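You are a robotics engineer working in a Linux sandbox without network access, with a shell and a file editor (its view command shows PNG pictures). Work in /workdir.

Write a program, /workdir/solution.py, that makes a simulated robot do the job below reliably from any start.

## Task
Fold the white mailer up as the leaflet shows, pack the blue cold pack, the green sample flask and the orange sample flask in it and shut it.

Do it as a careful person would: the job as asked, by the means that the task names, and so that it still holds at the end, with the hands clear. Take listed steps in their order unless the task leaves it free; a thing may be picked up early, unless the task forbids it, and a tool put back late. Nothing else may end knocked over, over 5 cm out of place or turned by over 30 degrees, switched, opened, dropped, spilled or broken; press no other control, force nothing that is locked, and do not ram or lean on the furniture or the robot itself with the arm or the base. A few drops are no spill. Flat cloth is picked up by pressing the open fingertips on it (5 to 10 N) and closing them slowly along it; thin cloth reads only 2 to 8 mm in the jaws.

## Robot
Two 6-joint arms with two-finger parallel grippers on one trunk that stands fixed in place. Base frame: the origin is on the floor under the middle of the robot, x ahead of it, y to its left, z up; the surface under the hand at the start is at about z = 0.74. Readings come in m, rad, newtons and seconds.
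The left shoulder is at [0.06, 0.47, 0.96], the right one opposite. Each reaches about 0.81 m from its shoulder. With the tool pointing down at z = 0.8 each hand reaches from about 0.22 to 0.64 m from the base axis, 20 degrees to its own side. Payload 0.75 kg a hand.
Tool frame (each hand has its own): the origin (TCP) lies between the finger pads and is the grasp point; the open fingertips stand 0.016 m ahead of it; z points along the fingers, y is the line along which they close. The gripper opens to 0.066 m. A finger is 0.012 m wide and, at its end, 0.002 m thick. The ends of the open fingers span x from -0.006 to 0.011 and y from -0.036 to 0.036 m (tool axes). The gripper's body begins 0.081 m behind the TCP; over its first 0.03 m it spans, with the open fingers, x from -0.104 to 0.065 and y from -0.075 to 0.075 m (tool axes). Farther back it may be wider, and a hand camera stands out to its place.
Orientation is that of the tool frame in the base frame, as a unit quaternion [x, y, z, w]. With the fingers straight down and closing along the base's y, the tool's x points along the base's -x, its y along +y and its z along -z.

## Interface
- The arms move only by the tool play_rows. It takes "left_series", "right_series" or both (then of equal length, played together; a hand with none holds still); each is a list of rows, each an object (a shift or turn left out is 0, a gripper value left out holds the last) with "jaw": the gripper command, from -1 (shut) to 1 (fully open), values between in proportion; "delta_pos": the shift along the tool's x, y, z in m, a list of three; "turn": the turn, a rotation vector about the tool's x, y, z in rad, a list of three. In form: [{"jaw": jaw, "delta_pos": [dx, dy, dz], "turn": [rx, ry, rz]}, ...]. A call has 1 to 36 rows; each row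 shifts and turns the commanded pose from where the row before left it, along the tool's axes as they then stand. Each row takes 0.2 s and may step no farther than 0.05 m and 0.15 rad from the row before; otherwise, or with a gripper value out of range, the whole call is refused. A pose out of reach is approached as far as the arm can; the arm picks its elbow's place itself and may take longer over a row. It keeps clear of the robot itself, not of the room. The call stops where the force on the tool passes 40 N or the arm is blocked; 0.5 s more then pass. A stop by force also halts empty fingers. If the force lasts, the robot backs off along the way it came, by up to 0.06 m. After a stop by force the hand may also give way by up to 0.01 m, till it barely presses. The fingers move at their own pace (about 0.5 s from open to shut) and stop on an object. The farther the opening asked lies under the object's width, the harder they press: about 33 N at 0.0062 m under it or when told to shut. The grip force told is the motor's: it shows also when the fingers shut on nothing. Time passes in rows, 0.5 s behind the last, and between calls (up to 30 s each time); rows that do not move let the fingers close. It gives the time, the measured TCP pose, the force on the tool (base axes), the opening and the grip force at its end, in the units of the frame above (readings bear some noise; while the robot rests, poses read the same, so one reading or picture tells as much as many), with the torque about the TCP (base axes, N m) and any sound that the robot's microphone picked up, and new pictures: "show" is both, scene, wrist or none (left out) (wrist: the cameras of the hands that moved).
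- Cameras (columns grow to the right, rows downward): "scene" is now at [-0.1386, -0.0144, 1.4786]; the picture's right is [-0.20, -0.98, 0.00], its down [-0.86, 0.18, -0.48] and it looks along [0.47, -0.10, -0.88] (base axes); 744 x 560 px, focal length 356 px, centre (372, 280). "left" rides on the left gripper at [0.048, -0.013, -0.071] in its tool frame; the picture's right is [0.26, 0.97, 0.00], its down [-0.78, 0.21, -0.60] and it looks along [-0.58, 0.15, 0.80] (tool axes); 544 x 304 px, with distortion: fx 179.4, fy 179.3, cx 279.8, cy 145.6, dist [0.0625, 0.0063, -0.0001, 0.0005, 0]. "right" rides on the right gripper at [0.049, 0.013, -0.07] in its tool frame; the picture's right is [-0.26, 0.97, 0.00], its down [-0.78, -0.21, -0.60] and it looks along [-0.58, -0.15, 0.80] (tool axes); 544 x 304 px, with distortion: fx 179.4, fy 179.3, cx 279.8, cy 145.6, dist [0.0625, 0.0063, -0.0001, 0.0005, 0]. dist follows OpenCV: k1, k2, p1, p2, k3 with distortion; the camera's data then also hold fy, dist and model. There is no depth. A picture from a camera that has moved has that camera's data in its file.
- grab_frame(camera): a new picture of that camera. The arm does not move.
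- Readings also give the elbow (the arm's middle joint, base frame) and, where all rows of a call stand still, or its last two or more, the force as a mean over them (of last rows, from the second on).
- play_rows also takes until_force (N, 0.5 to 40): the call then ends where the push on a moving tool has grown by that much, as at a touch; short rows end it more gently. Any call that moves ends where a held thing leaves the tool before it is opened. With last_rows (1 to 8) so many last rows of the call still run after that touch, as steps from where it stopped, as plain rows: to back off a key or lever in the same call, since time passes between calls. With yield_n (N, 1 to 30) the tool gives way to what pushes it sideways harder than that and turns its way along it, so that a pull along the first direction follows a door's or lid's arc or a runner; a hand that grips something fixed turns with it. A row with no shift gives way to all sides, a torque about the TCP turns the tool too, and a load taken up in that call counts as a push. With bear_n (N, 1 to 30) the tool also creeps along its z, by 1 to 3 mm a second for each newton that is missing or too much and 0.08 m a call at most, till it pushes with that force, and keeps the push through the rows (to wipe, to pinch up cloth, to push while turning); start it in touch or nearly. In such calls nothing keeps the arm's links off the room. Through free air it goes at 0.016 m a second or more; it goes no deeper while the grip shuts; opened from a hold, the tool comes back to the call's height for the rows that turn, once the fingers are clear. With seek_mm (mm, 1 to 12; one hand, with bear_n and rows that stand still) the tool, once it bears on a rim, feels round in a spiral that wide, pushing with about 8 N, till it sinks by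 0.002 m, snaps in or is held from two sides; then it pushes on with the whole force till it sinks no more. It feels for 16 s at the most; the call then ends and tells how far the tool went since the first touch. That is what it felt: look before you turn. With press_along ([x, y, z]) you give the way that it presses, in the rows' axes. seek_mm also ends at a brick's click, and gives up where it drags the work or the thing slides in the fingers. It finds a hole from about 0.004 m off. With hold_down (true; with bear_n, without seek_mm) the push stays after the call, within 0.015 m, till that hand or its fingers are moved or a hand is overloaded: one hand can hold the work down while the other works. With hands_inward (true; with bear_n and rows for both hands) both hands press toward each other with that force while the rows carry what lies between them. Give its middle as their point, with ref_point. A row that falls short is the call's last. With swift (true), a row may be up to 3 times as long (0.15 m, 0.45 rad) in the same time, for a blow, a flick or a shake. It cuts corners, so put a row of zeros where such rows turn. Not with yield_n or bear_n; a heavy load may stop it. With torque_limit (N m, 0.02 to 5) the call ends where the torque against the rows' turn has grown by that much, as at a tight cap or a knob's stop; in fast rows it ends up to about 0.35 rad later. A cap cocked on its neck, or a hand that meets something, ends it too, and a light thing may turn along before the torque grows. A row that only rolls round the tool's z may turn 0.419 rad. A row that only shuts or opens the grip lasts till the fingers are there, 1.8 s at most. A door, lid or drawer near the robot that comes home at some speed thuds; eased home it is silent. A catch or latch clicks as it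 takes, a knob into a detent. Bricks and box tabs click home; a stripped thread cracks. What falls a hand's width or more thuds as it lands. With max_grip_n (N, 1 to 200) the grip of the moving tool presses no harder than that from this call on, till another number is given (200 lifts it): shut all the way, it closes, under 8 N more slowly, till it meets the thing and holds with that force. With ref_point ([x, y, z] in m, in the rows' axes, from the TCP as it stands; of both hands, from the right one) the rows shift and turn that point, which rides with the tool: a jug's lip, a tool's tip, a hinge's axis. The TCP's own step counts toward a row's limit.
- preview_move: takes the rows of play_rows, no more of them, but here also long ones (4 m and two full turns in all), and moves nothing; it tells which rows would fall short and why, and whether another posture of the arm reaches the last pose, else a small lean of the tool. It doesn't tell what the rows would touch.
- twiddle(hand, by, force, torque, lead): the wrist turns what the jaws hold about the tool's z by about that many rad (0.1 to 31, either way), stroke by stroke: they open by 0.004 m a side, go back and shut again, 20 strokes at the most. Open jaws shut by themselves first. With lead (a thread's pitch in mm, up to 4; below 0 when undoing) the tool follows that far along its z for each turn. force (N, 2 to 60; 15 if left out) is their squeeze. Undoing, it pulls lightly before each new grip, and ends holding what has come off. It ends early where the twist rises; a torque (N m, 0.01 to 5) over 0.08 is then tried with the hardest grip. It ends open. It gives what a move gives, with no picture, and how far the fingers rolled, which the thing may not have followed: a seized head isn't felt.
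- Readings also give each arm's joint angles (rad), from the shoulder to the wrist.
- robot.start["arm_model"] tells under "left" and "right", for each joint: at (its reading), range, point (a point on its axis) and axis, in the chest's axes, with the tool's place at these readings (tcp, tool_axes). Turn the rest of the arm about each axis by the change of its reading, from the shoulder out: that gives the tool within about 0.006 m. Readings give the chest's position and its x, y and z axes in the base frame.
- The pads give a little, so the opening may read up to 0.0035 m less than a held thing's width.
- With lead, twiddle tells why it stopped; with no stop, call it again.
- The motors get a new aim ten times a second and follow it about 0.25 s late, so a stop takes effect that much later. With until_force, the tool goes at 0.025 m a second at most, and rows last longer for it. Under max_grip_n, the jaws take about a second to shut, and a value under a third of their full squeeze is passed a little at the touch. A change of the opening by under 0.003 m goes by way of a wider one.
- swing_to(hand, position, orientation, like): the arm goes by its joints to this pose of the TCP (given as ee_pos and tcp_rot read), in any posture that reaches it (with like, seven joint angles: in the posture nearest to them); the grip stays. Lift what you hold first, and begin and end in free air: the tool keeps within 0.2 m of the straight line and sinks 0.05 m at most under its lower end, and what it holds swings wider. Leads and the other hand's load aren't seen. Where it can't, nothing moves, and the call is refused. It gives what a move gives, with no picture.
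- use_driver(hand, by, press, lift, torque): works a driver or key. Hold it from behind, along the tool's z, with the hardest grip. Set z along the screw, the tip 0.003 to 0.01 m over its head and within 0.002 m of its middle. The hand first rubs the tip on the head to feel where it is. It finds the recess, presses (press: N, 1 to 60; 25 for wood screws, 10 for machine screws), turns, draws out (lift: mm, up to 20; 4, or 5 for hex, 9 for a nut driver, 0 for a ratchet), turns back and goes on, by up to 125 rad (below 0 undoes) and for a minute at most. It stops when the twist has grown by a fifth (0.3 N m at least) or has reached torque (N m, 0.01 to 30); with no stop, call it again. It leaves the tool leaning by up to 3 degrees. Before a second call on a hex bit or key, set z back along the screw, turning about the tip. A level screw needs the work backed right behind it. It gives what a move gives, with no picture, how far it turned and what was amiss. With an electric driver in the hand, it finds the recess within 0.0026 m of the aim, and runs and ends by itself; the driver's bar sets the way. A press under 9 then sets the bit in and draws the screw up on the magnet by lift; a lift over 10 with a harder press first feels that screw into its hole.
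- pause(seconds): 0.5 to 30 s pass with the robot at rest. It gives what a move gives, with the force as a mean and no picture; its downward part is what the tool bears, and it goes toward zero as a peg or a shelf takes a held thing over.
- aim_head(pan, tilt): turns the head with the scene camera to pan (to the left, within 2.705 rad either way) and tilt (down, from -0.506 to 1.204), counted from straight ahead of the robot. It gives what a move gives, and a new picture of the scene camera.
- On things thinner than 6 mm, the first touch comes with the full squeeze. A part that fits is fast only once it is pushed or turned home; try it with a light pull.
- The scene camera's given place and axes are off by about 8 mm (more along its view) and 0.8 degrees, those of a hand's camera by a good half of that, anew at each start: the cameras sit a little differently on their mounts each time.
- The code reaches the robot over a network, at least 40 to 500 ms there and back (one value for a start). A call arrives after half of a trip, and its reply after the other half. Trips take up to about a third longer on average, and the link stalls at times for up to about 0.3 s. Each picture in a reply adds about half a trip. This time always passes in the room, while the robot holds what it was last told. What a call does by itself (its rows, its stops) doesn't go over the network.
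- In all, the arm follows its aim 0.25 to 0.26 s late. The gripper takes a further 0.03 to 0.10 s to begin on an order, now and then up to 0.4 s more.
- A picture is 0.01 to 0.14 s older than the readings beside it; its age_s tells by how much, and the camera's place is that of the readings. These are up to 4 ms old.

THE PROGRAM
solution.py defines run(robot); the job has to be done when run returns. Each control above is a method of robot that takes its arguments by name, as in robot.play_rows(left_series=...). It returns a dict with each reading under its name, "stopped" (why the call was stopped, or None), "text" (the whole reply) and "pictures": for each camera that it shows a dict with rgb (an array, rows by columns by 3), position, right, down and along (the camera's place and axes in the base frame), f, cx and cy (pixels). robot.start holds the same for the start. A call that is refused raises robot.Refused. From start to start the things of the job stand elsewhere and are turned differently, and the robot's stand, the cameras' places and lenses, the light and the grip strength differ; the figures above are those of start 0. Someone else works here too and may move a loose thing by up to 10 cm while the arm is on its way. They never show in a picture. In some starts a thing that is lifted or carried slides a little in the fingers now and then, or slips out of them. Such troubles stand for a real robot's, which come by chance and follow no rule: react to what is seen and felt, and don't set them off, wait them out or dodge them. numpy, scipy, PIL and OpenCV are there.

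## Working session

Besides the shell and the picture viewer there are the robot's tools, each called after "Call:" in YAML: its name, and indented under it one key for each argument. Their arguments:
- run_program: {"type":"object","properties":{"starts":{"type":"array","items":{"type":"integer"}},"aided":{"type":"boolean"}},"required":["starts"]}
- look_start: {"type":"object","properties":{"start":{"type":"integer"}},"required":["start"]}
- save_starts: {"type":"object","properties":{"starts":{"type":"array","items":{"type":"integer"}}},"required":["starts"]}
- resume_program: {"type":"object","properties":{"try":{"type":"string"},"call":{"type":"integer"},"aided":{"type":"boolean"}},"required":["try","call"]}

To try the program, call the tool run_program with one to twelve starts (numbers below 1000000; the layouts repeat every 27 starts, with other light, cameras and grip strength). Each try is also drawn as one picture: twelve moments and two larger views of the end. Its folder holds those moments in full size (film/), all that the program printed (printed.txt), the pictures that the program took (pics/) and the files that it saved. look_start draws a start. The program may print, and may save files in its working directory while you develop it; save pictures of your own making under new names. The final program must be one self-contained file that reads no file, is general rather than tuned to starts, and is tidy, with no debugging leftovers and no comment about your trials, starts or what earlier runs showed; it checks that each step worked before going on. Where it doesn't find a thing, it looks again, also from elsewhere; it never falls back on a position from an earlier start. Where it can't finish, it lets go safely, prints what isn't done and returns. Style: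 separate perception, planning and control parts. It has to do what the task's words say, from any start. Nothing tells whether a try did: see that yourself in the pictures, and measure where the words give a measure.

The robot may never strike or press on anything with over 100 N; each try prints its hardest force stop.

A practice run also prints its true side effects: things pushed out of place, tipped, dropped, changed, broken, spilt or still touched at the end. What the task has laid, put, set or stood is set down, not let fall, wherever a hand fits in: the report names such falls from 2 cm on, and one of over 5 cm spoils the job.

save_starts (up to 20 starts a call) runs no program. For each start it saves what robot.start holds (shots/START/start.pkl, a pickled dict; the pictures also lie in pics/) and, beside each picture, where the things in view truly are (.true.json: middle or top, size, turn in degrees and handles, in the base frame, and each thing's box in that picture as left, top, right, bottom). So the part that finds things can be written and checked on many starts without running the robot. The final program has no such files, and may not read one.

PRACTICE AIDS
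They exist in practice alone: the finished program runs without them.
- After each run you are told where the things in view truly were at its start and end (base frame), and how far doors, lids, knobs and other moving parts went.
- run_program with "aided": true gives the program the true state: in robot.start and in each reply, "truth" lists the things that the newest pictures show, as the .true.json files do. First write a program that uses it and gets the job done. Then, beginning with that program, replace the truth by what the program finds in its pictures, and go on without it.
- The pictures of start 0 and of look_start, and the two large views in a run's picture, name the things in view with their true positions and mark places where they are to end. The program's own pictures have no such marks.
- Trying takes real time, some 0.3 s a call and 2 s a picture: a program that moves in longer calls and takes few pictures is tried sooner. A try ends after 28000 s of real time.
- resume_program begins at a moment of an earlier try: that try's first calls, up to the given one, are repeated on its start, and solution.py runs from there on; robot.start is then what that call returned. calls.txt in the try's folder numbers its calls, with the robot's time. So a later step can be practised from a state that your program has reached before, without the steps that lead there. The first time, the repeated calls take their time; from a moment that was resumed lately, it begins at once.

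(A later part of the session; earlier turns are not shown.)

```bash
cd /workdir; cat dev/harness.py | head -220; cat dev/relook.py; ls runs/112_start39 runs/112_start39/pics | head -80
```

```text
# ------------------------------------------------------------------ dev harness
import sys, os, pickle, time
np.set_printoptions(precision=1, suppress=True, linewidth=220)
SHORT={'front wall':'F','back wall':'B','left front ear':'LFe','right front ear':'RFe','left back ear':'LBe','right back ear':'RBe','left outer wall':'Lo','left wall top':'Lt','left inner wall':'Li','right outer wall':'Ro','right wall top':'Rt','right inner wall':'Ri','lid':'lid','left lid wing':'Lw','right lid wing':'Rw','tuck flap':'flap'}
def tstr(r):
    T={t['name']:t for t in r.get('truth',[])}; s=''
    if 'white mailer' in T: m=T['white mailer']; s=f"base {m['centre']} yaw {wrap(m['yaw']+90):.0f} tilt {m['tilt']} |"
    for k,v in SHORT.items():
        t=T.get('white mailer '+k)
        if t and abs(t['now'])>=0.5: s+=f" {v}={t['now']:.0f}"
    return s
PIV={'left outer wall':(0,93),'right outer wall':(0,-93),'back wall':(59,0),'front wall':(-59,0)}
def tplace(r):
    T={t['name']:t for t in r.get('truth',[])}; m=T['white mailer']; A=[(0,0)]; B=[m['centre'][:2]]
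    for k,v in PIV.items():
        if 'white mailer '+k in T: A.append(v); B.append(T['white mailer '+k]['pivot'][:2])
    A=np.array(A)*MM; B=np.array(B); a=A-A.mean(0); b=B-B.mean(0)
    yaw=np.degrees(np.arctan2((a[:,0]*b[:,1]-a[:,1]*b[:,0]).sum(),(a*b).sum())) if len(A)>2 else wrap(m['yaw']+90)
    return np.r_[B.mean(0)-turn(Z,yaw)[:2,:2]@A.mean(0),yaw]
class Proxy:
    def __init__(s,robot,n=0): s._r=robot; s.start=robot.start; s.Refused=robot.Refused; s.n=n; s.job=None; s.last=robot.start; s.shots=[]; s.quiet=False
    def __getattr__(s,name):
        f=getattr(s._r,name)
        def call(**k):
            r=f(**k); s.n+=1; s.last=r
            if name=='preview_move': return r
            o=f"#{s.n} t{r.get('time_s',0):.0f} {name[:4]}"
            if s.job and name=='play_rows':
                for h,a in s.job.rig.arms.items():
                    if h+'_series' in k:
                        a.take(r); e=gap(a.goal,a.pose)
                        o+=f" {h[0].upper()}{len(k[h+'_series'])} tip {(a.tip-[0,0,TABLE])*1e3} err {(a.tip-carry(a.goal,TIP))*1e3} {np.degrees(np.linalg.norm(e[3:])):.1f}d F {a.force.round()} w {a.width*1e3:.1f}"+(f" je {((a.q-a.goal_q)*1e3).round().astype(int)} lag {((a.aim_q-a.q)*1e3).round().astype(int)}" if getattr(s,'jv',0) else '')
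            if r.get('pictures'):
                o+=' '+','.join(r['pictures'])+' '+tstr(r)
                if s.job:
                    for a in s.job.rig.arms.values():
                        if 'time_s' in r: a.take(r)
                    rig=s.job.rig
                    for c,p in r['pictures'].items():
                        rec=dict(n=s.n,cam=c,pic=p,pose=rig.scene_pose if c=='scene' else rig.arms[c].pose@rig.mounts[c],truth=r.get('truth'),arms={h:(a.pose,a.width,a.q) for h,a in rig.arms.items()},gauge=getattr(s.job,'gauge',None))
                        pickle.dump(rec,open(f'shot{s.n:03d}_{c}.pkl','wb'))
            if not s.quiet or r.get('stopped'): print(o,r.get('stopped') or '',*[l for l in r['text'].split('\n') if any(w in l for w in ('sound','short','click','heard','thud'))],flush=True)
            return r
        return call
def begin(robot,ck=None):
    sys.stdout=open('log.txt','w')
    px=Proxy(robot)
    if ck is None: job=Job(px)
    else:
        d=pickle.load(open(ck,'rb')); px.n=d['n']; job=Job.__new__(Job); job.__dict__.update(d['job'])
        rig=job.rig=Rig.__new__(Rig); rig.__dict__.update(d['rig']); rig.robot=px; rig.arms={}
        for h in HANDS:
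            a=rig.arms[h]=Arm.__new__(Arm); a.__dict__.update(d['arms'][h]); a.chain=Chain.__new__(Chain); a.chain.__dict__.update(d['chains'][h])
        for a in rig.arms.values():
            if not hasattr(a,'pushing_point'): a.pushing_point=TIP
            if not hasattr(a,'sent_q'): a.sent_q=a.aim_q
            if not hasattr(a,'torque'): a.torque=O
            if not hasattr(a,'lead'): a.lead=np.zeros(6); a.push=np.zeros(3); a.loaded_q=a.goal_q
        job.left,job.right=rig.arms['left'],rig.arms['right']; 'time_s' in robot.start and rig.take(robot.start)
    px.job=job; return job
def checkpoint(job,tag=''):
    rig=job.rig; n=rig.robot.n; plain=lambda o,*no:{k:v for k,v in o.__dict__.items() if k not in no}
    pickle.dump(dict(n=n,job=plain(job,'rig','left','right'),rig=plain(rig,'robot','arms','reply'),arms={h:plain(a,'chain') for h,a in rig.arms.items()},chains={h:plain(a.chain) for h,a in rig.arms.items()}),open(f'ck{n}.pkl','wb'))
    print('== checkpoint',n,tag,flush=True)
def peek(job,cam='scene'):
    """picture + truth; sets job.place from the truth"""
    v=job.rig.view(cam); r=job.rig.robot.last
    if any(t['name']=='white mailer' for t in r.get('truth',[])):
        if getattr(job,'gauge',None) is None: job.gauge=on_table(job.place)@inverse(on_table(tplace(r)))
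        T=job.gauge@on_table(tplace(r)); job.place=np.r_[T[:2,3],np.degrees(np.arctan2(T[1,0],T[0,0]))]
    return v
def B(job,u,v,w=0): return carry(on_table(job.place),np.array([u,v,w])*MM)
def HP(job,u,v,w,heading=0,lean=0,toward=0,point=TIP): return hand_pose(B(job,u,v,w),heading+job.place[2],lean,toward+job.place[2],point)
O=np.zeros(3)
def truetip(job,a):
    v=peek(job,a.hand); P,k,n=sight_on_blank(v,job.place,(10,6,4,3,3)); T=P@inverse(job.rig.mounts[a.hand])
    print('   seen tips',carry(inverse(on_table(job.place))@T,[TIP+Y*a.width/2,TIP-Y*a.width/2]).ravel()*1e3,'model',carry(inverse(on_table(job.place))@a.pose,[TIP+Y*a.width/2,TIP-Y*a.width/2]).ravel()*1e3,n)
def pol(t,r,h=59,s=1,off=0):
    """(u,w) of a point r from a hinge at u=s*h, folded by t, off mm outside the card's middle"""
    c,n=np.cos(np.radians(t)),np.sin(np.radians(t)); return s*(h+r*c+off*n),1.5+r*n-off*c
def ang(job):
    T={t['name']:t for t in job.rig.robot.last.get('truth',[])}
    return {v:T['white mailer '+k]['now'] for k,v in SHORT.items() if 'white mailer '+k in T}
def sync(job):
    r=job.rig.robot.last
    if any(t['name']=='white mailer' for t in r.get('truth',[])):
        T=job.gauge@on_table(tplace(r)); job.place=np.r_[T[:2,3],np.degrees(np.arctan2(T[1,0],T[0,0]))]
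def inb(job,p): return carry(inverse(on_table(job.place)),p)*1e3
def chain(h,ls,angs):
    a=np.radians(np.cumsum(angs)); return np.array([h+np.dot(ls,np.cos(a)),1.5+np.dot(ls,np.sin(a))])
def pad(arm,side): return TIP+side*Y*arm.width/2
def reporter(job,arm,keys,other=None):
    rig=job.rig; rig.robot.quiet=True
    def rep(tag='',pt=TIP,cam='scene',play=True,a=arm,keys=keys,**opt):
        s=any(x.rows for x in rig.arms.values()) and rig.play(**opt); F=a.force; t=job.heard=rig.reply.get('text',''); peek(job,cam); A=ang(job)
        print(f'#{rig.robot.n}',tag,s or '','pl',job.place*[1e3,1e3,1],'tip',inb(job,carry(a.pose,pt)),'goal',inb(job,carry(a.goal,pt)),' '.join(f'{k}={A.get(k)}' for k in keys),'F',F.round(),f'w{a.width*1e3:.0f}',*[l for l in t.split('\n') if any(w in l for w in ('sound','short','click','heard','thud'))],flush=True)
        assert not s
    return rep
def rolled(job,u,v,w,heading,lu,lv,point=TIP):
    """fingers lean by lu toward -u, then by lv toward +v"""
    Rm=turn(Z,job.place[2])@turn(X,lv)@turn(Y,lu)@turn(Z,heading)@DOWN
    return frame(B(job,u,v,w)-Rm@point,Rm)

def hold(job,arm,u,v,heading,lean,toward,P=15):
    arm.swing(HP(job,u,v,60,heading,lean,toward),jaw=1).line(HP(job,u,v,15,heading,lean,toward)).line(HP(job,u,v,3,heading,lean,toward),.05).shift(O,push=-P*Z,rows=2)
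def unhold(arm,h=.08): arm.shift(O,push=O).shift(h*Z)
def press(job,arm,P,tol=3,n=4):
    for _ in range(n):
        if abs(arm.force[2]-P)<tol and not arm.rows: break
        if not arm.rows: arm.shift(O,push=arm.push-Z*np.clip(.85*(P-arm.force[2]),-12,12))
        assert not job.rig.play()
def tips(job,arm,tag=''):
    y=Y*max(arm.width,0)/2
    print(' ',tag,'tips',inb(job,carry(arm.pose,TIP+y)),inb(job,carry(arm.pose,TIP-y)),'goal w',inb(job,carry(arm.goal,[TIP+y,TIP-y]))[:,2],'F',arm.force.round(),'T',(np.array(job.rig.reply[arm.hand+'_wrist_torque'])*100).round(),'push',arm.push.round(),f'w{arm.width*1e3:.1f}',flush=True)
def pry(job,arm,key,u,v,inward,width,heading,P,C,angles,look=True):
    rig=job.rig; d=turn(Z,inward)@X; side=np.sign((turn(Z,heading)@Y)@d); far=TIP-side*Y*.033; near=TIP+side*Y*.033
    at=lambda s,w,lean: HP(job,u+s*d[0],v+s*d[1],w,heading,lean,inward,far)
    arm.swing(at(-5,40,5),jaw=1).line(at(-5,6,5)); rig.move(within=.002)
    arm.pushing_point=far
    arm.line(at(-5,0,5),.04); press(job,arm,8,3); floor=carry(arm.pose,far)[2]
    arm.line(at(4,0,5),.04); rig.play()
    lag=(carry(arm.pose,far)-carry(arm.goal,far))*[1,1,0]
    D=turn(Z,job.place[2])@d; axis=np.cross(Z,D)
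    arm.line(about(carry(arm.goal,far)+lag,axis,2.4)@shifted(arm.goal,lag*.7+(floor-TABLE+.0005)*Z)); arm.pushing_point=near*.8+far*.2; arm.shift(O,push=-P*Z*.8,rows=2)
    for _ in range(4):
        press(job,arm,P,4); hf=carry(arm.pose,far)[2]-floor; hn=carry(arm.pose,near)[2]-floor
        if hf<.0002 and hn<.0028: break
        arm.line(about(carry(arm.goal,TIP),axis,np.degrees((max(hn-.0024,0)-max(hf,0))/.066))@arm.goal)
    arm.wait(2,jaw=-1); rig.play(max_grip_n=C); tips(job,arm,f'closed, floor {(floor-TABLE)*1e3:.1f}'); arm.pushing_point=near
    base=arm.goal; hinge=carry(base,far)+D*width*MM+1*MM*Z; t0=0; t=0
    for t in angles if arm.width>.05 else ():
        more=arm.push-Z*np.clip(.8*(P-arm.force[2]),-10,10)
        for tt in np.linspace(t0,t,int(abs(t-t0)/6)+2)[1:]: arm.line(about(hinge,axis,tt)@base,push=more)
        s=rig.play(); t0=t; look and peek(job,arm.hand if look=='hand' else 'scene'); a=ang(job).get(key,np.nan); r=np.radians(a)
        h=(carry(arm.pose,TIP-side*Y*arm.width/2)[2]-floor)*1e3
        print(f'    t={t} {key}={a} slip {(h-(width*np.sin(r)+1.5-1.5*np.cos(r)))/np.cos(r):.2f} w {arm.width*1e3:.1f} F {arm.force.round()} hand {np.degrees(np.arcsin((arm.pose[:3,1]*-side)[2])):.1f} near {inb(job,carry(arm.pose,TIP+side*Y*arm.width/2))} pl {job.place*[1e3,1e3,1]} push {arm.push[2]:.0f} g {rig.reply[arm.hand+"_gripper_force"]}',s or '',flush=True)
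        if arm.width<.05 or s: break
    ok=arm.width>.05
    arm.wait(1,jaw=1).shift(-.006*(turn(axis,t)@D)).shift(O,push=O).shift(.03*Z); arm.pushing_point=TIP
    arm.line(shifted(about(hinge,axis,min(t,20))@base,.08*Z)); rig.play(max_grip_n=200); peek(job); print(f'#{rig.robot.n} pried',job.place*[1e3,1e3,1],tstr(rig.robot.last),flush=True)
    return ok

LONG={'F':'front','B':'back','LFe':'left front ear','RFe':'right front ear','LBe':'left back ear','RBe':'right back ear','Lo':'left outer','Lt':'left top','Li':'left inner','Ro':'right outer','Rt':'right top','Ri':'right inner','lid':'lid','Lw':'left wing','Rw':'right wing','flap':'flap'}
def M(job,**f):
    """mailer model from the last truth"""
    job.folds={**getattr(job,'folds',{}),**ang(job)}
    return Mailer(job.place,{LONG[k]:v for k,v in {**job.folds,**f}.items()})
def _box(x,y,d,st=6):
    g=[np.linspace(a,b,int((b-a)/st)+2) for a,b in (x,y,d)]; P=np.stack(np.meshgrid(*g,indexing='ij'),-1).reshape(-1,3)
    P=P[((P==P.min(0))|(P==P.max(0))).any(1)]; return np.c_[P[:,:2],17-P[:,2]]*MM
def _finger():
    P=[]
    for d in np.arange(0,90,3.):
        h=min(5+22*d/67,27); c=4*max(0,1-d/67); t=min(2.4+25.6*d/62,28)
        P.append(_box((c-h,c+h),(0,t),(d,d+.01),4))
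    return np.vstack(P)
_F=_finger(); _BODY={'rail':_box((-23,23),(-75,75),(89,117)),'cube':_box((40,63),(-25,25),(87,107)),'mount':_box((-120,-23),(-25,25),(107,152)),'wrist':_box((-32,32),(-32,32),(117,240),8)}
def cloud(pose,width):
    f=_F+Y*max(width,0)/2
    return {k:carry(pose,p) for k,p in {'f+':f,'f-':f*[1,-1,1],**_BODY}.items()}
def clear(m,pose,width,lim=6,tag=None):
    out=[]
    for part,p in cloud(pose,width).items():
        h=(p[:,2].min()-TABLE)*1e3
        if h<(lim if part[0]=='f' else 25): out.append(f'{part}/table {h:.0f}')
        pl=np.maximum(p[:,0]-.167,p[:,2]-.83).min()*1e3
        if pl<15: out.append(f'{part}/PLATE {pl:.0f}')
        if p[:,1].min()<-.57: out.append(f'{part}/WALL {p[:,1].min():.3f}')
        for name in PANELS:
            d=m.distance(name,p).min()*1e3
            if d<lim: out.append(f'{part}/{name} {d:.0f}')
    if tag is not None: print('   clear',tag,'; '.join(out))
    return out
def on_panel(m,panel,u,v,w,z,y,point=TIP):
    """tool pose with its point at (u,v,w) of a panel, tool z and y given in the panel's flat axes"""
    z=unit(z); y=unit(np.array(y)-z*np.dot(y,z)); Rm=np.stack([np.cross(y,z),y,z],1)
    return m.pose(panel)@frame(np.array([u,v,w])*MM-Rm@point,Rm)

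def SD(s): return 'left' if s>0 else 'right'
def bent(job,s,t,o=0): return Mailer(job.place,{SD(s)+' top':t/2,SD(s)+' inner':t/2,SD(s)+' outer':o})
def scoop(job,a,s,rep,P=8,t=42,r=48):
    out=TIP+s*Y*.033; pl=job.place.copy(); T=on_table(pl); V=T[:3,1]*s; rig=job.rig
    at=lambda v,w,lean: hand_pose(carry(T,np.array([0,s*v,w])*MM),pl[2],lean,pl[2]-s*90,out)
    g=hand_pose(Mailer(pl,{SD(s)+' top':t/2,SD(s)+' inner':t/2}).point(0,s*(175+r),1.5,SD(s)+' inner'),pl[2],90-t,pl[2]-s*90)
    a.line(at(257,6,28)); rig.move(within=.003); a.pushing_point=out
    a.line(at(257,0,28),.04).shift(O,push=-4*Z); press(job,a,P,2.5); floor=(carry(a.pose,out)[2]-TABLE)*1e3
    a.line(at(246,floor,28),.04,push=a.push-V*3); rep('at edge',out)
    a.line(at(243,12,36),.04,push=-V*2); rep('up',out)
    a.line(g,.04,push=-V*1); rep('in',out); a.pushing_point=TIP
    a.wait(1,jaw=0).wait(1,jaw=-1).shift(O,push=O); rep('shut',max_grip_n=200)
    return g
def pinch(job,a,m,panel,u,v,z,y,depth=45,width=.04,swing=True):
    g=on_panel(m,panel,u,v,1.5,z,y); pre=shifted(g,-depth*MM*g[:3,2])
    (a.swing if swing else a.line)(pre,jaw=jaw_for(width)); a.line(g,.1); job.rig.move(within=.004); a.wait(2,jaw=-1); assert not job.rig.play(max_grip_n=200)
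    return g
def stickB(job,t,back=0,rr=None):
    a=np.radians(np.interp(t,(20,60,90,120,150),(-10,10,30,50,70))); r=np.interp(t,(60,120),(225,160)); v=np.interp(t,(60,120),(-50,-30))
    m=Mailer(job.place,{'back':t}); z=np.array([0,np.cos(a),np.sin(a)]); P=m.pose('back')
    return on_panel(m,'back',59+r,v-back,-8,z,P[:3,:3].T@-(on_table(job.place)[:3,0]))

def edge_h(job,s):
    A=ang(job); k=SD(s)[0].upper(); m=Mailer(job.place,{SD(s)+' outer':A.get(k+'o',0),SD(s)+' top':A.get(k+'t',0),SD(s)+' inner':A.get(k+'i',0)})
    return (m.point(0,s*248.5,0,SD(s)+' inner')[2]-TABLE)*1e3
def flick(job,a,s,C,angles,rep,lean=10,P=9,deg=4,u=0,first=True):
    rig=job.rig; out=TIP+s*Y*.033; D=-s*on_table(job.place)[:3,1]; place=job.place.copy()
    def at(t,r=155.5,w=0):
        p=Mailer(place,{SD(s)+' outer':t}).point(u,s*(93+r),w,SD(s)+' outer')
        return hand_pose(p,place[2],lean,place[2]-s*90,out)
    if first: a.swing(at(0,162,40),jaw=1)
    a.line(at(0,162,6)); rig.move(within=.003); a.pushing_point=out
    a.line(at(0,162,0),.04).shift(O,push=-4*Z); press(job,a,P,2.5); floor=carry(a.pose,out)[2]-TABLE
    a.line(at(0,155.5,floor*1e3),.04,push=a.push+D*(C+2)); rep('at edge',out); t0=0
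    for t in angles:
        for tt in np.linspace(t0,t,int(abs(t-t0)/deg)+2)[1:]:
            a.line(at(tt,155.5,floor*1e3),push=turn(np.cross(D,Z),-tt)@D*C)
        t0=t; rep(t,out); print('      depth',edge_h(job,s)-(carry(a.pose,out)[2]-TABLE-floor)*1e3)
    a.line(at(t,158,floor*1e3),push=O,rows=3).line(at(t,166,floor*1e3),.05); rep('off',out); print('      gap',edge_h(job,s))
def cs(d): return np.cos(np.radians(d)),np.sin(np.radians(d))
"""python3 dev/relook.py run ck shot  : offline look() on a saved shot, from the guess stored in the shot"""
import sys,os,pickle,glob,numpy as np
exec(compile(''.join(open(f).read() for f in sorted(glob.glob('/workdir/src/[0-9]*_*.py')))+open('/workdir/dev/h2.py').read(),'all','exec'),globals())
def relook(run,shot,doubts,slack=15,guess=None):
    R=f'/workdir/runs/{run}/'; ck=Up(open(sorted(glob.glob(R+'ck*.pkl'))[0],'rb')).load(); job=ck['job']; H.gauge=ck['gauge']; H.out=sys.stdout
    S=pickle.load(open(R+f'shot{shot:03d}_scene.pkl','rb')); H.last={'truth':S['truth']}; H.n=shot
    for h,a in job.arms.items(): a.q=S['arms'][h][2]; a.width=S['arms'][h][1]/MM
    job.mailer=job.last_seen=Mailer(*S['mailer']) if guess is None else guess(Mailer(*S['mailer'])); job.rig.view=lambda c: View(S['pic'],S['pose'])
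    t=time.time()
    try: job.look(doubts,slack)
    except Trouble as e: print('trouble',e)
    print('  took',round(time.time()-t,1)); return job
if __name__=='__main__':
    D=dict.fromkeys([*HANDLE_FOLDS,'back','lid'],20)
    for s in (94,108): relook('110_start28',s,D)
    for s in (118,): relook('110_start36',s,D)
runs/112_start39:
calls.txt
ck028.pkl
ck046.pkl
ck075.pkl
film
film.png
key028.pkl
key046.pkl
key075.pkl
log.txt
pics
printed.txt
shot003_scene.pkl
shot004_scene.pkl
shot006_left.pkl
shot008_left.pkl
shot010_left.pkl
shot012_left.pkl
shot014_left.pkl
shot017_right.pkl
shot019_right.pkl
shot021_right.pkl
shot023_right.pkl
shot025_right.pkl
shot027_scene.pkl
shot029_scene.pkl
shot031_left.pkl
shot036_scene.pkl
shot037_scene.pkl
shot038_scene.pkl
shot040_right.pkl
shot045_scene.pkl
shot047_scene.pkl
shot050_scene.pkl
shot055_scene.pkl
shot058_scene.pkl
shot067_scene.pkl
shot076_scene.pkl
shot077_scene.pkl
shot078_scene.pkl
shot079_scene.pkl
shot080_scene.pkl
shot081_scene.pkl
shot082_scene.pkl
shot083_scene.pkl
shot084_scene.pkl
shot085_scene.pkl
shot086_scene.pkl
shot087_scene.pkl
shot088_scene.pkl
shot089_scene.pkl
shot090_scene.pkl
shot091_scene.pkl
shot092_scene.pkl
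shot093_scene.pkl
shot102_scene.pkl
shot107_scene.pkl
shot112_scene.pkl
shot113_scene.pkl
shot114_scene.pkl
shot115_scene.pkl
shot116_scene.pkl
shot117_scene.pkl
shot118_scene.pkl
shot119_scene.pkl
shot120_scene.pkl
shot121_scene.pkl
shot122_scene.pkl
shot123_scene.pkl
shot128_scene.pkl
shot129_scene.pkl
shot130_scene.pkl
shot131_scene.pkl
shot132_scene.pkl
shot133_scene.pkl
shot134_scene.pkl
shot135_scene.pkl
shot140_scene.pkl
shot141_scene.pkl
```

```bash
cd /workdir; cat src/2b_track.py
```

```text
# The robot's own plate, which hides the near edge of the table.
PLATE = np.array([[x, y, 0.83] for x in (0.0, 0.172) for y in (-0.6, 0.6)])


def cover(view, bodies):
    """The mask of the pixels that convex bodies cover."""
    mask = np.zeros(view.pale.shape, np.uint8)
    pixels = np.int32(np.clip(view.project(np.vstack(bodies)), -4000, 4000) * 8)
    for corners in np.split(pixels, np.cumsum([len(body) for body in bodies])[:-1]):
        cv2.fillConvexPoly(mask, cv2.convexHull(corners), 1, cv2.LINE_8, 3)
    return mask


def silhouette(view, mailer):
    return cover(view, [mailer.corners(panel) for panel in PANELS])


def total(image, mask):
    return cv2.mean(image, mask)[0] * cv2.countNonZero(mask)


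def grown(mask, pixels):
    """A mask grown by some pixels, or shrunk if they are negative."""
    disc = cv2.getStructuringElement(cv2.MORPH_ELLIPSE, (2 * abs(pixels) + 1,) * 2)
    return (cv2.dilate if pixels > 0 else cv2.erode)(np.uint8(mask), disc) > 0


def climb(score, state, spread, free=slice(None)):
    """Try steps of each free value in turn, ever finer, and keep what scores best."""
    best = score(state)
    for steps in ((0.5, 1, 1.5, 2, 2.5), (0.25, 0.5, 1), (0.12, 0.25, 0.5), (0.06, 0.12)):
        for axis in np.diag(spread)[free]:
            trials = [state + sign * step * axis for step in steps for sign in (1, -1)]
            scores = [score(trial) for trial in trials]
            if max(scores) > best:
                best, state = max(scores), trials[np.argmax(scores)]
    return state


class Palette:
    """How one camera shows card and table, learnt from a view of the flat blank."""

    def __init__(self, view, blank):
        inside = silhouette(view, blank)
        card = grown(inside, -3) & (view.pale > 0.6 * np.percentile(view.pale[inside > 0], 90))
        self.white = np.median(view.rgb[card], 0)
        tints = self.tints(view)
        around = grown(inside, 16) & ~grown(inside, 6) & (np.linalg.norm(tints, axis=-1) > 0.1) & ~self.dark(view)
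        self.table, self.table_level = np.median(tints[around], 0), np.percentile(view.rgb[around][:, 1], 70)

    def tints(self, view):
        """Red and blue against green, counted from the card's; shading leaves them alone."""
        soft = np.log(cv2.GaussianBlur(view.rgb, (0, 0), 0.9) / np.float32(self.white) + 0.02)
        return soft[..., ::2] - soft[..., 1:2]

    def dark(self, view):
        return (view.rgb / np.float32(self.white)).max(2) < 0.33

    def card(self, view):
        """Per pixel 1 for card, -1 for the room and 0 for what is dark or gaudy."""
        off = np.linalg.norm(self.tints(view), axis=-1) / np.linalg.norm(self.table)
        return np.where(self.dark(view) | grown(off > 1.9, 2), 0, np.clip((0.62 - off) / 0.2, -1, 1))

    def bare(self, view):
        """The mask of the pixels that show the table."""
        dim = cv2.GaussianBlur(view.rgb[..., 1], (0, 0), 0.7) < 1.3 * self.table_level
        return dim & (np.linalg.norm(self.tints(view) - self.table, axis=-1) < 0.5 * np.linalg.norm(self.table))

    def coloured(self, view, hue):
        tints = self.tints(view)
        along = tints @ np.float32(unit(hue))
        return (along > 0.33) & (along > 0.92 * np.linalg.norm(tints, axis=-1)) & ~self.dark(view)


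def spot_item(view, palette, item, base=0.0):
    """The place of an item that lies at a height above the table, or None if it is not in plain view."""
    coloured, bare, dark = palette.coloured(view, item.hue), palette.bare(view), palette.dark(view)
    evidence = np.select([coloured, bare, dark], [1, -1, 0], 0.4).astype(np.float32)
    count, _, boxes, middles = cv2.connectedComponentsWithStats(np.uint8(grown(grown(coloured, 5), -5)))
    xs, ys = np.arange(0.15, 0.72, 4 * MM), np.arange(-0.6, 0.28, 4 * MM)
    grid = np.stack(np.meshgrid(xs, ys, [TABLE + base + item.height]), -1).reshape(-1, 3)
    pixels, found = view.project(grid), [(0.0, None)]

    def mask(place):
        return cover(view, item.bodies(place, base))

    def score(place):
        return total(evidence, mask(place))

    for blob in range(1, count):
        gaps = np.linalg.norm(pixels - middles[blob], axis=1)
        middle = grid[np.argmin(gaps), :2]
        if gaps.min() > 8 or not 0.1 < boxes[blob, cv2.CC_STAT_AREA] / max(mask([*middle, 0]).sum(), 1) < 1.8:
            continue
        place = max((climb(score, np.r_[middle, yaw], [0.01, 0.01, 10]) for yaw in range(0, 360, 60)), key=score)
        place = climb(score, place, [0.003, 0.003, 4])
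        inside = mask(place) > 0
        spill = coloured[grown(inside, 8) & ~grown(inside, 3)].sum() / max(inside.sum(), 1)
        corners = view.project(np.vstack(item.bodies(place, base)))
        framed = (corners > -4).all() and (corners < np.add(inside.shape[::-1], 4)).all()
        plain = framed and bare[inside].mean() < 0.42 and dark[inside].mean() < 0.25
        if plain and coloured[inside].mean() > item.least_colour and spill < 0.1:
            found.append((evidence[inside].mean(), place))
    return max(found, key=lambda entry: entry[0])[1]


def shows_in_box(view, palette, item, box):
    """Whether a view into the open box shows an item's colour on the inside."""
    inside = [box.point(u, v, w) for u in (-56, 56) for v in (-84, 84) for w in (3, 45)]
    whole = cover(view, item.bodies(box.place)).sum()
    return palette.coloured(view, item.hue)[cover(view, [np.array(inside)]) > 0].sum() > 0.3 * item.least_colour * whole


class Tracker:
    """Follows the mailer's place and folds in the scene camera's pictures."""

    def __init__(self, view, arms, palette, blank):
        """Note from a view of the flat blank what else in the room looks like card."""
        self.palette, self.clutter = palette, False
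        self.clutter = grown(grown(self.evidence(view, arms) > 0.5, -1) & ~grown(silhouette(view, blank), 6), 5)

    def evidence(self, view, arms):
        hidden = grown(cover(view, [PLATE, *arms]), 2)
        return np.where(hidden | self.clutter, 0, self.palette.card(view)).astype(np.float32)

    def search(self, view, arms, guesses):
        """The few places on the table, with one of the guesses at each, that cover the card best."""
        evidence = self.evidence(view, arms)
        places = itertools.product(np.arange(0.16, 0.46, 0.035), np.arange(-0.38, 0.03, 0.035), range(-60, 61, 15))
        mailers = [guess.at(place) for place, guess in itertools.product(places, guesses)]
        return sorted(mailers, key=lambda mailer: -total(evidence, silhouette(view, mailer)))[:3]

    def locate(self, view, arms, guess, doubts):
        """The mailer as the view shows it, and the share of the card that this leaves unexplained.

        doubts tells how far the guess may be off: in mm under "place", else in degrees by crease.
        """
        evidence, creases = self.evidence(view, arms), list(guess.folds)
        slack = doubts.get("place", 6)
        spread = np.array([slack * MM, slack * MM, slack / 2.5] + [doubts.get(crease, 1.2) for crease in creases])
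        first = np.r_[guess.place, [guess.folds[crease] for crease in creases]]

        def build(state):
            return Mailer(state[:3], zip(creases, state[3:]))

        def score(state):
            return total(evidence, silhouette(view, build(state))) - 8 * np.square((state - first) / spread).sum()

        state = climb(score, first, spread, spread > np.r_[3 * MM, 3 * MM, 1, [4] * len(creases)])
        for reach in (4, 2.5, 2):
            state = self._fit_rims(view, evidence, build, state, first, spread, reach)
        mailer = build(state)
        return mailer, self.misfit(evidence, silhouette(view, mailer))

    @staticmethod
    def misfit(evidence, inside):
        missing = (evidence[grown(inside, -2)] < -0.5).sum()
        extra = (grown(evidence > 0.5, -1) & grown(inside, 25) & ~grown(inside, 2)).sum()
        return (missing + extra) / max((evidence[inside > 0] > 0.5).sum(), 1)

    def _fit_rims(self, view, evidence, build, state, first, spread, reach):
        """Move the state so that the panels' visible rims fall on the picture's edges."""
        mailer, eye = build(state), view.pose[:3, 3]
        facing = {panel: np.sign(carry(inverse(mailer.pose(panel)), eye)[2]) for panel in PANELS}

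        def rims(mailer, lift=1.0):
            return np.vstack([carry(mailer.pose(panel), RIMS[panel][0] + lift * facing[panel] * CARD / 2 * Z)
                              for panel in PANELS])

        outward = np.vstack([RIMS[panel][1] @ mailer.pose(panel)[:3, :3].T for panel in PANELS])
        upward = np.vstack([np.tile(mailer.pose(panel)[:3, 2], (len(RIMS[panel][0]), 1)) for panel in PANELS])
        points, tangents = rims(mailer), np.cross(outward, upward)
        pixels, normals = image_normals(view, points, tangents, outward)
        away = unit(np.cross(tangents, points - eye))
        away *= np.sign((away * outward).sum(1))[:, None]
        facing_us = abs((unit(points - eye) * upward).sum(1)) > 0.12
        visible = (mailer.first_hits(eye, points - 5 * MM * away) > 0.96) & (mailer.first_hits(eye, points) > 0.992)
        behind = np.minimum(*(mailer.first_hits(eye, points + step * MM * away) for step in (5, 11)))

        offsets = np.arange(-reach - 3, reach + 3.1, 0.5)
        lines = pixels[:, None] + offsets[:, None] * normals[:, None]
        pale, kind = sample(view.pale, lines), np.nan_to_num(sample(evidence, lines))
        drop = np.nan_to_num(pale[:, 4:-8] - pale[:, 8:-4])
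        on_card, beyond = kind[:, :-12] > 0.3, kind[:, 12:]
        alone = np.isinf(behind)
        strength = np.where(alone[:, None], drop * (beyond < -0.3), abs(drop) * (beyond > 0.3)) * on_card
        offset, strength = best_offsets(strength, offsets[6:-6], reach)
        trust = np.where(alone, 1, 0.4 * (behind > 1.012)) * (visible & facing_us & (strength > 0.06 * self.palette.white.min()))
        edges, lift = pixels + offset[:, None] * normals, np.where(alone, 1, 0)[:, None]

        def misses(state):
            mailer = build(state)
            return ((edges - view.project(lift * rims(mailer) + (1 - lift) * rims(mailer, 0))) * normals).sum(1)

        slopes = np.stack([misses(state) - misses(state + step) for step in np.diag(spread) * 0.01], 1) * 100
        for _ in range(4):
            miss = misses(state)
            weight = trust / (max(0.5, reach / 4) ** 2 + miss ** 2) / 4
            pull = slopes.T @ (weight * miss) - (state - first) / spread
            state = state + spread * np.linalg.solve(slopes.T @ (weight[:, None] * slopes) + np.eye(len(state)), pull)
        return state
```

```bash
cd /workdir; cat dev/h2.py; cat dev/sheet.py; python3 dev/sheet.py 112_start39 220 150 520 420 1.7 93 102 107
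```

```text
# ------------------------------------------------------------------ dev harness
import sys, os, pickle, time, glob, traceback
np.set_printoptions(precision=1, suppress=True, linewidth=220)
SHORT={'front wall':'F','back wall':'B','left front ear':'LFe','right front ear':'RFe','left back ear':'LBe','right back ear':'RBe','left outer wall':'Lo','left wall top':'Lt','left inner wall':'Li','right outer wall':'Ro','right wall top':'Rt','right inner wall':'Ri','lid':'lid','left lid wing':'Lw','right lid wing':'Rw','tuck flap':'flap'}
LONG={'F':'front','B':'back','LFe':'left front ear','RFe':'right front ear','LBe':'left back ear','RBe':'right back ear','Lo':'left outer','Lt':'left top','Li':'left inner','Ro':'right outer','Rt':'right top','Ri':'right inner','lid':'lid','Lw':'left wing','Rw':'right wing','flap':'flap'}
ABBR={v:k for k,v in LONG.items()}
PIV={'left outer wall':(0,93),'right outer wall':(0,-93),'back wall':(59,0),'front wall':(-59,0)}
def tplace(r):
    T={t['name']:t for t in r.get('truth',[])}
    if 'white mailer' not in T: return None
    m=T['white mailer']; A=[(0,0)]; B=[m['centre'][:2]]
    for k,v in PIV.items():
        if 'white mailer '+k in T: A.append(v); B.append(T['white mailer '+k]['pivot'][:2])
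    A=np.array(A)*MM; B=np.array(B); a=A-A.mean(0); b=B-B.mean(0)
    yaw=np.degrees(np.arctan2((a[:,0]*b[:,1]-a[:,1]*b[:,0]).sum(),(a*b).sum())) if len(A)>2 else wrap(m['yaw']+90)
    return np.r_[B.mean(0)-turn(Z,yaw)[:2,:2]@A.mean(0),yaw]
def tang(r):
    T={t['name']:t for t in r.get('truth',[])}
    return {v:T['white mailer '+k]['now'] for k,v in SHORT.items() if 'white mailer '+k in T}
def pl(p): return '-' if p is None else f'({p[0]*1e3:.0f} {p[1]*1e3:.0f} {p[2]:.1f})'
class H: inject=(); job=None; n=0; last={}; t=0; out=None; gauge=None; watch=(); stage=''; t0=time.time(); px=None
def log(*a): print(*a,file=H.out,flush=True)
def gauged(p):
    if p is None or H.gauge is None: return p
    T=H.gauge@on_table(p); return np.r_[T[:2,3],bearing(T[:,0])]
def where(depth=2):
    fs=[f for f in traceback.extract_stack()[:-1] if f.name in JOBFN]
    return '>'.join(f.name for f in fs[-depth:])
def tstr(r):
    p=tplace(r); T={t['name']:t for t in r.get('truth',[])}
    return pl(gauged(p))+(f" tilt {T['white mailer']['tilt']}" if p is not None and T['white mailer']['tilt']>1 else '')+''.join(f' {k}={v:.0f}' for k,v in tang(r).items() if abs(v)>=1.5)
class Proxy:
    def __init__(s,robot): s._r=robot; s.start=robot.start; s.Refused=robot.Refused
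    def __getattr__(s,name):
        f=getattr(s._r,name)
        def call(**k):
            job=H.job; w=where(); watch=name=='play_rows' and any(x in where(9).split('>') for x in H.watch)
            r=f(**k,**({'show':'scene'} if watch else {})); H.n+=1; H.last=r; H.t=r.get('time_s',H.t)
            if name=='play_rows' and job:
                o=f"  #{H.n} {w}"; P=gauged(tplace(r)) if watch else None
                if P is None and job.mailer: P=job.place
                inb=(lambda p:(carry(inverse(on_table(P)),p)*1e3).round().astype(int)) if P is not None else (lambda p:((p-TABLE*Z)*1e3).round().astype(int))
                for h,a in job.arms.items():
                    if h+'_series' in k:
                        a.take(r); o+=f" {h[0].upper()}{len(k[h+'_series'])} {inb(a.tip)} e{inb(a.tip)-inb(carry(a.goal,TIP))} F{a.force.round().astype(int)} w{a.width:.1f}"
                    elif np.linalg.norm(r[h+'_ft_force'])>22 and watch: o+=f" ({h[0]}F{np.round(r[h+'_ft_force']).astype(int)})"
                extra=[l[:150] for l in r['text'].split('\n') if any(x in l for x in ('heard','out of reach'))]
                if r.get('stopped'): extra.append(r['stopped'][:110])
                log(re.sub(' +',' ',o).replace('[ ','['),tstr(r) if watch else '',*(['!!']+extra if extra else []))
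            if r.get('pictures') and job:
                for c,p in r['pictures'].items():
                    pose=job.rig.scene_pose if c=='scene' else job.arms[c].pose@job.rig.mounts[c]
                    pickle.dump(dict(n=H.n,cam=c,pic=p,pose=pose,truth=r.get('truth'),arms={h:(a.pose,a.width*MM,a.q) for h,a in job.arms.items()},gauge=H.gauge,
                        mailer=job.mailer and (job.place,job.mailer.folds)),open(f'shot{H.n:03d}_{c}.pkl','wb'))
            if name=='play_rows':
                for inj in H.inject:
                    if inj[0] in where(9).split('>') and (len(inj)<3 or inj[2] in where(9)):
                        inj[1]-=1
                        if inj[1]==0:
                            for a in job.arms.values(): a.take(r)
                            job.right.holds=job.right.holds and (job.right.holds if len(inj)<4 else 'x'); log(f'T #{H.n} INJECTED',where(4)); raise Trouble('injected')
            return r
        return call
JOBFN={k for c in (Bench,Job) for k in vars(c)}-{'run','attempt','__init__'}
class Pk(pickle.Pickler):
    def persistent_id(s,o):
        if isinstance(o,Proxy): return 'robot'
        if isinstance(o,Item): return 'item:'+o.name
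        if isinstance(o,type) and globals().get(o.__name__) is o and o.__module__==Job.__module__: return 'cls:'+o.__name__
class Up(pickle.Unpickler):
    def persistent_load(s,i):
        return H.px if i=='robot' else globals()[i[4:]] if i[:4]=='cls:' else next(x for x in ITEMS if x.name==i[5:])
def checkpoint(job,index):
    r=job.rig.robot.pause(seconds=.5)
    with open(f'ck{H.n:03d}.pkl','wb') as f: Pk(f).dump(dict(job=job,index=index,n=H.n,gauge=H.gauge))
    pickle.dump(np.r_[r['left_ee_pos'],r['right_ee_pos'],r['time_s']*1e-4],open(f'key{H.n:03d}.pkl','wb'))
def _wrap(cls,name):
    def deco(g):
        f=getattr(cls,name); setattr(cls,name,lambda s,*a,**k: g(f,s,*a,**k))
    return deco
@_wrap(Tracker,'locate')
def _(f,s,*a):
    r=f(s,*a); H.misfits=getattr(H,'misfits',[])+[round(r[1],3)]; return r
@_wrap(Bench,'look')
def _(f,job,doubts=(),*a,**k):
    H.misfits=[]
    try: f(job,doubts,*a,**k)
    finally:
        p=gauged(tplace(H.last)); A=tang(H.last)
        log(f'L #{H.n} t{H.t:.0f} {where(3).replace(">look","")}',pl(job.place),'err',pl(None if p is None else job.place-p),*[f"{ABBR[c]}={job.mailer.folds[c]:.0f}/{A.get(ABBR[c],np.nan):.0f}" for c in dict(doubts)],'mis',*H.misfits,'|',
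            *[f'{k}={v:.0f}' for k,v in A.items() if LONG[k] not in dict(doubts) and abs(v-job.mailer.folds[LONG[k]])>4])
_spot=spot_item
def spot_item(view,palette,item,*a):
    r=_spot(view,palette,item,*a); t=[t for t in H.last.get('truth',[]) if t['name'] in item.name]; p=gauged([*t[0]['centre'][:2],t[0]['yaw']]) if t else None
    log(f'I #{H.n}',item.name.split()[1],list(H.last.get('pictures',[])),pl(r),'true',pl(p),t[0]['tilt'] if t else ''); return r
_require=require
def require(c,complaint):
    if not c: log(f'T #{H.n} TROUBLE {where(4)}: {complaint}')
    _require(c,complaint)
@_wrap(Space,'route')
def _(f,s,pose):
    t=time.time(); r=f(s,pose); qs=[s.arm.goal_q]+r; ends=[(at[:3,3],s._rooms(at)) for at in (s.arm.goal,pose)]; lack=max(s._lack(a,b,ends) for a,b in zip(qs,qs[1:]))
    if lack>.004 or len(r)>1: log(('R ' if lack>.01 else '  ')+f'route {where()} {s.arm.hand} legs {len(r)} lack {lack*1e3:.0f} ends {[round(e[1][0]*1e3) for e in ends]} {time.time()-t:.1f}s')
    return r
def layout(s):
    p=tplace(s)
    if p is None: return None
    return min((np.linalg.norm(p[:2]-q[:2]),n) for n,q in pickle.load(open('/workdir/dev/layouts.pkl','rb')).items())[1]
def dev(robot,stop=None,watch=(),tries=5,n=None,inject={}):
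    H.out=open('log.txt','w'); H.px=Proxy(robot); H.watch=watch; first=0; s=robot.start
    if s['time_s']>5:
        key=np.r_[s['left_ee_pos'],s['right_ee_pos'],s['time_s']*1e-4]
        d,f=min((np.linalg.norm(pickle.load(open(f,'rb'))-key),f) for f in glob.glob('/workdir/runs/*/key*.pkl'))
        ck=Up(open(f.replace('key','ck'),'rb')).load(); job,first,H.n,H.gauge=ck['job'],ck['index'],ck['n'],ck['gauge']; log('S resumed',f,round(d,4)); job.__dict__.setdefault('last_seen',job.mailer)
        for a in job.arms.values(): a.take(s)
    else: job=Job(H.px)
    H.inject=[list(i) for i in inject.get(layout(s) if s['time_s']<5 else None,inject.get('all',()))]
    H.job=job; steps=job.steps(); stop=first+n if n else stop
    for i,(name,step) in list(enumerate(steps))[first:stop]:
        if i>first: checkpoint(job,i)
        log(f'S ck#{H.n} t{H.t:.0f} real {time.time()-H.t0:.0f} step {i}: {name}')
        count=[0]
        def once():
            count[0]+=1
            if count[0]>tries: raise StopIteration
            try: return step()
            except (ArithmeticError,ValueError,cv2.error): log('T NUMERIC',traceback.format_exc()); raise
        try: c=job.attempt(once)
        except StopIteration: c='gave up'
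        except Exception: log('T CRASH',traceback.format_exc()); return
        if i==0 and not c and tplace(H.last) is not None: H.gauge=on_table(job.place)@inverse(on_table(tplace(H.last))); log('S blank',pl(job.place),'true',pl(tplace(H.last)))
        if c: log('T FAILED',name,c); print('FAILED',name,c); return
    if stop: checkpoint(job,stop)
    job.rig.view('scene'); log(f'S END ck#{H.n-1} t{H.t:.0f} real {time.time()-H.t0:.0f}',tstr(H.last))
import sys,glob,pickle,cv2,numpy as np
# usage: python3 dev/sheet.py run x0 y0 x1 y1 scale n1 n2 ...   -> tmp/sheet.png
d='/workdir/runs/'+sys.argv[1]; x0,y0,x1,y1=map(int,sys.argv[2:6]); k=float(sys.argv[6]); ims=[]
for n in sys.argv[7:]:
    for f in sorted(glob.glob(f'{d}/shot{int(n):03d}_*.pkl'))[:1]:
        im=np.ascontiguousarray(pickle.load(open(f,'rb'))['pic']['rgb'][y0:y1,x0:x1,::-1]); im=cv2.resize(im,None,fx=k,fy=k,interpolation=cv2.INTER_CUBIC)
        cv2.putText(im,n,(5,18),0,.6,(0,0,255),2); ims.append(im)
c=3 if len(ims)>4 else 2 if len(ims)>1 else 1
while len(ims)%c: ims.append(ims[0]*0)
cv2.imwrite('/workdir/tmp/sheet.png',np.vstack([np.hstack(ims[i:i+c]) for i in range(0,len(ims),c)]))
```

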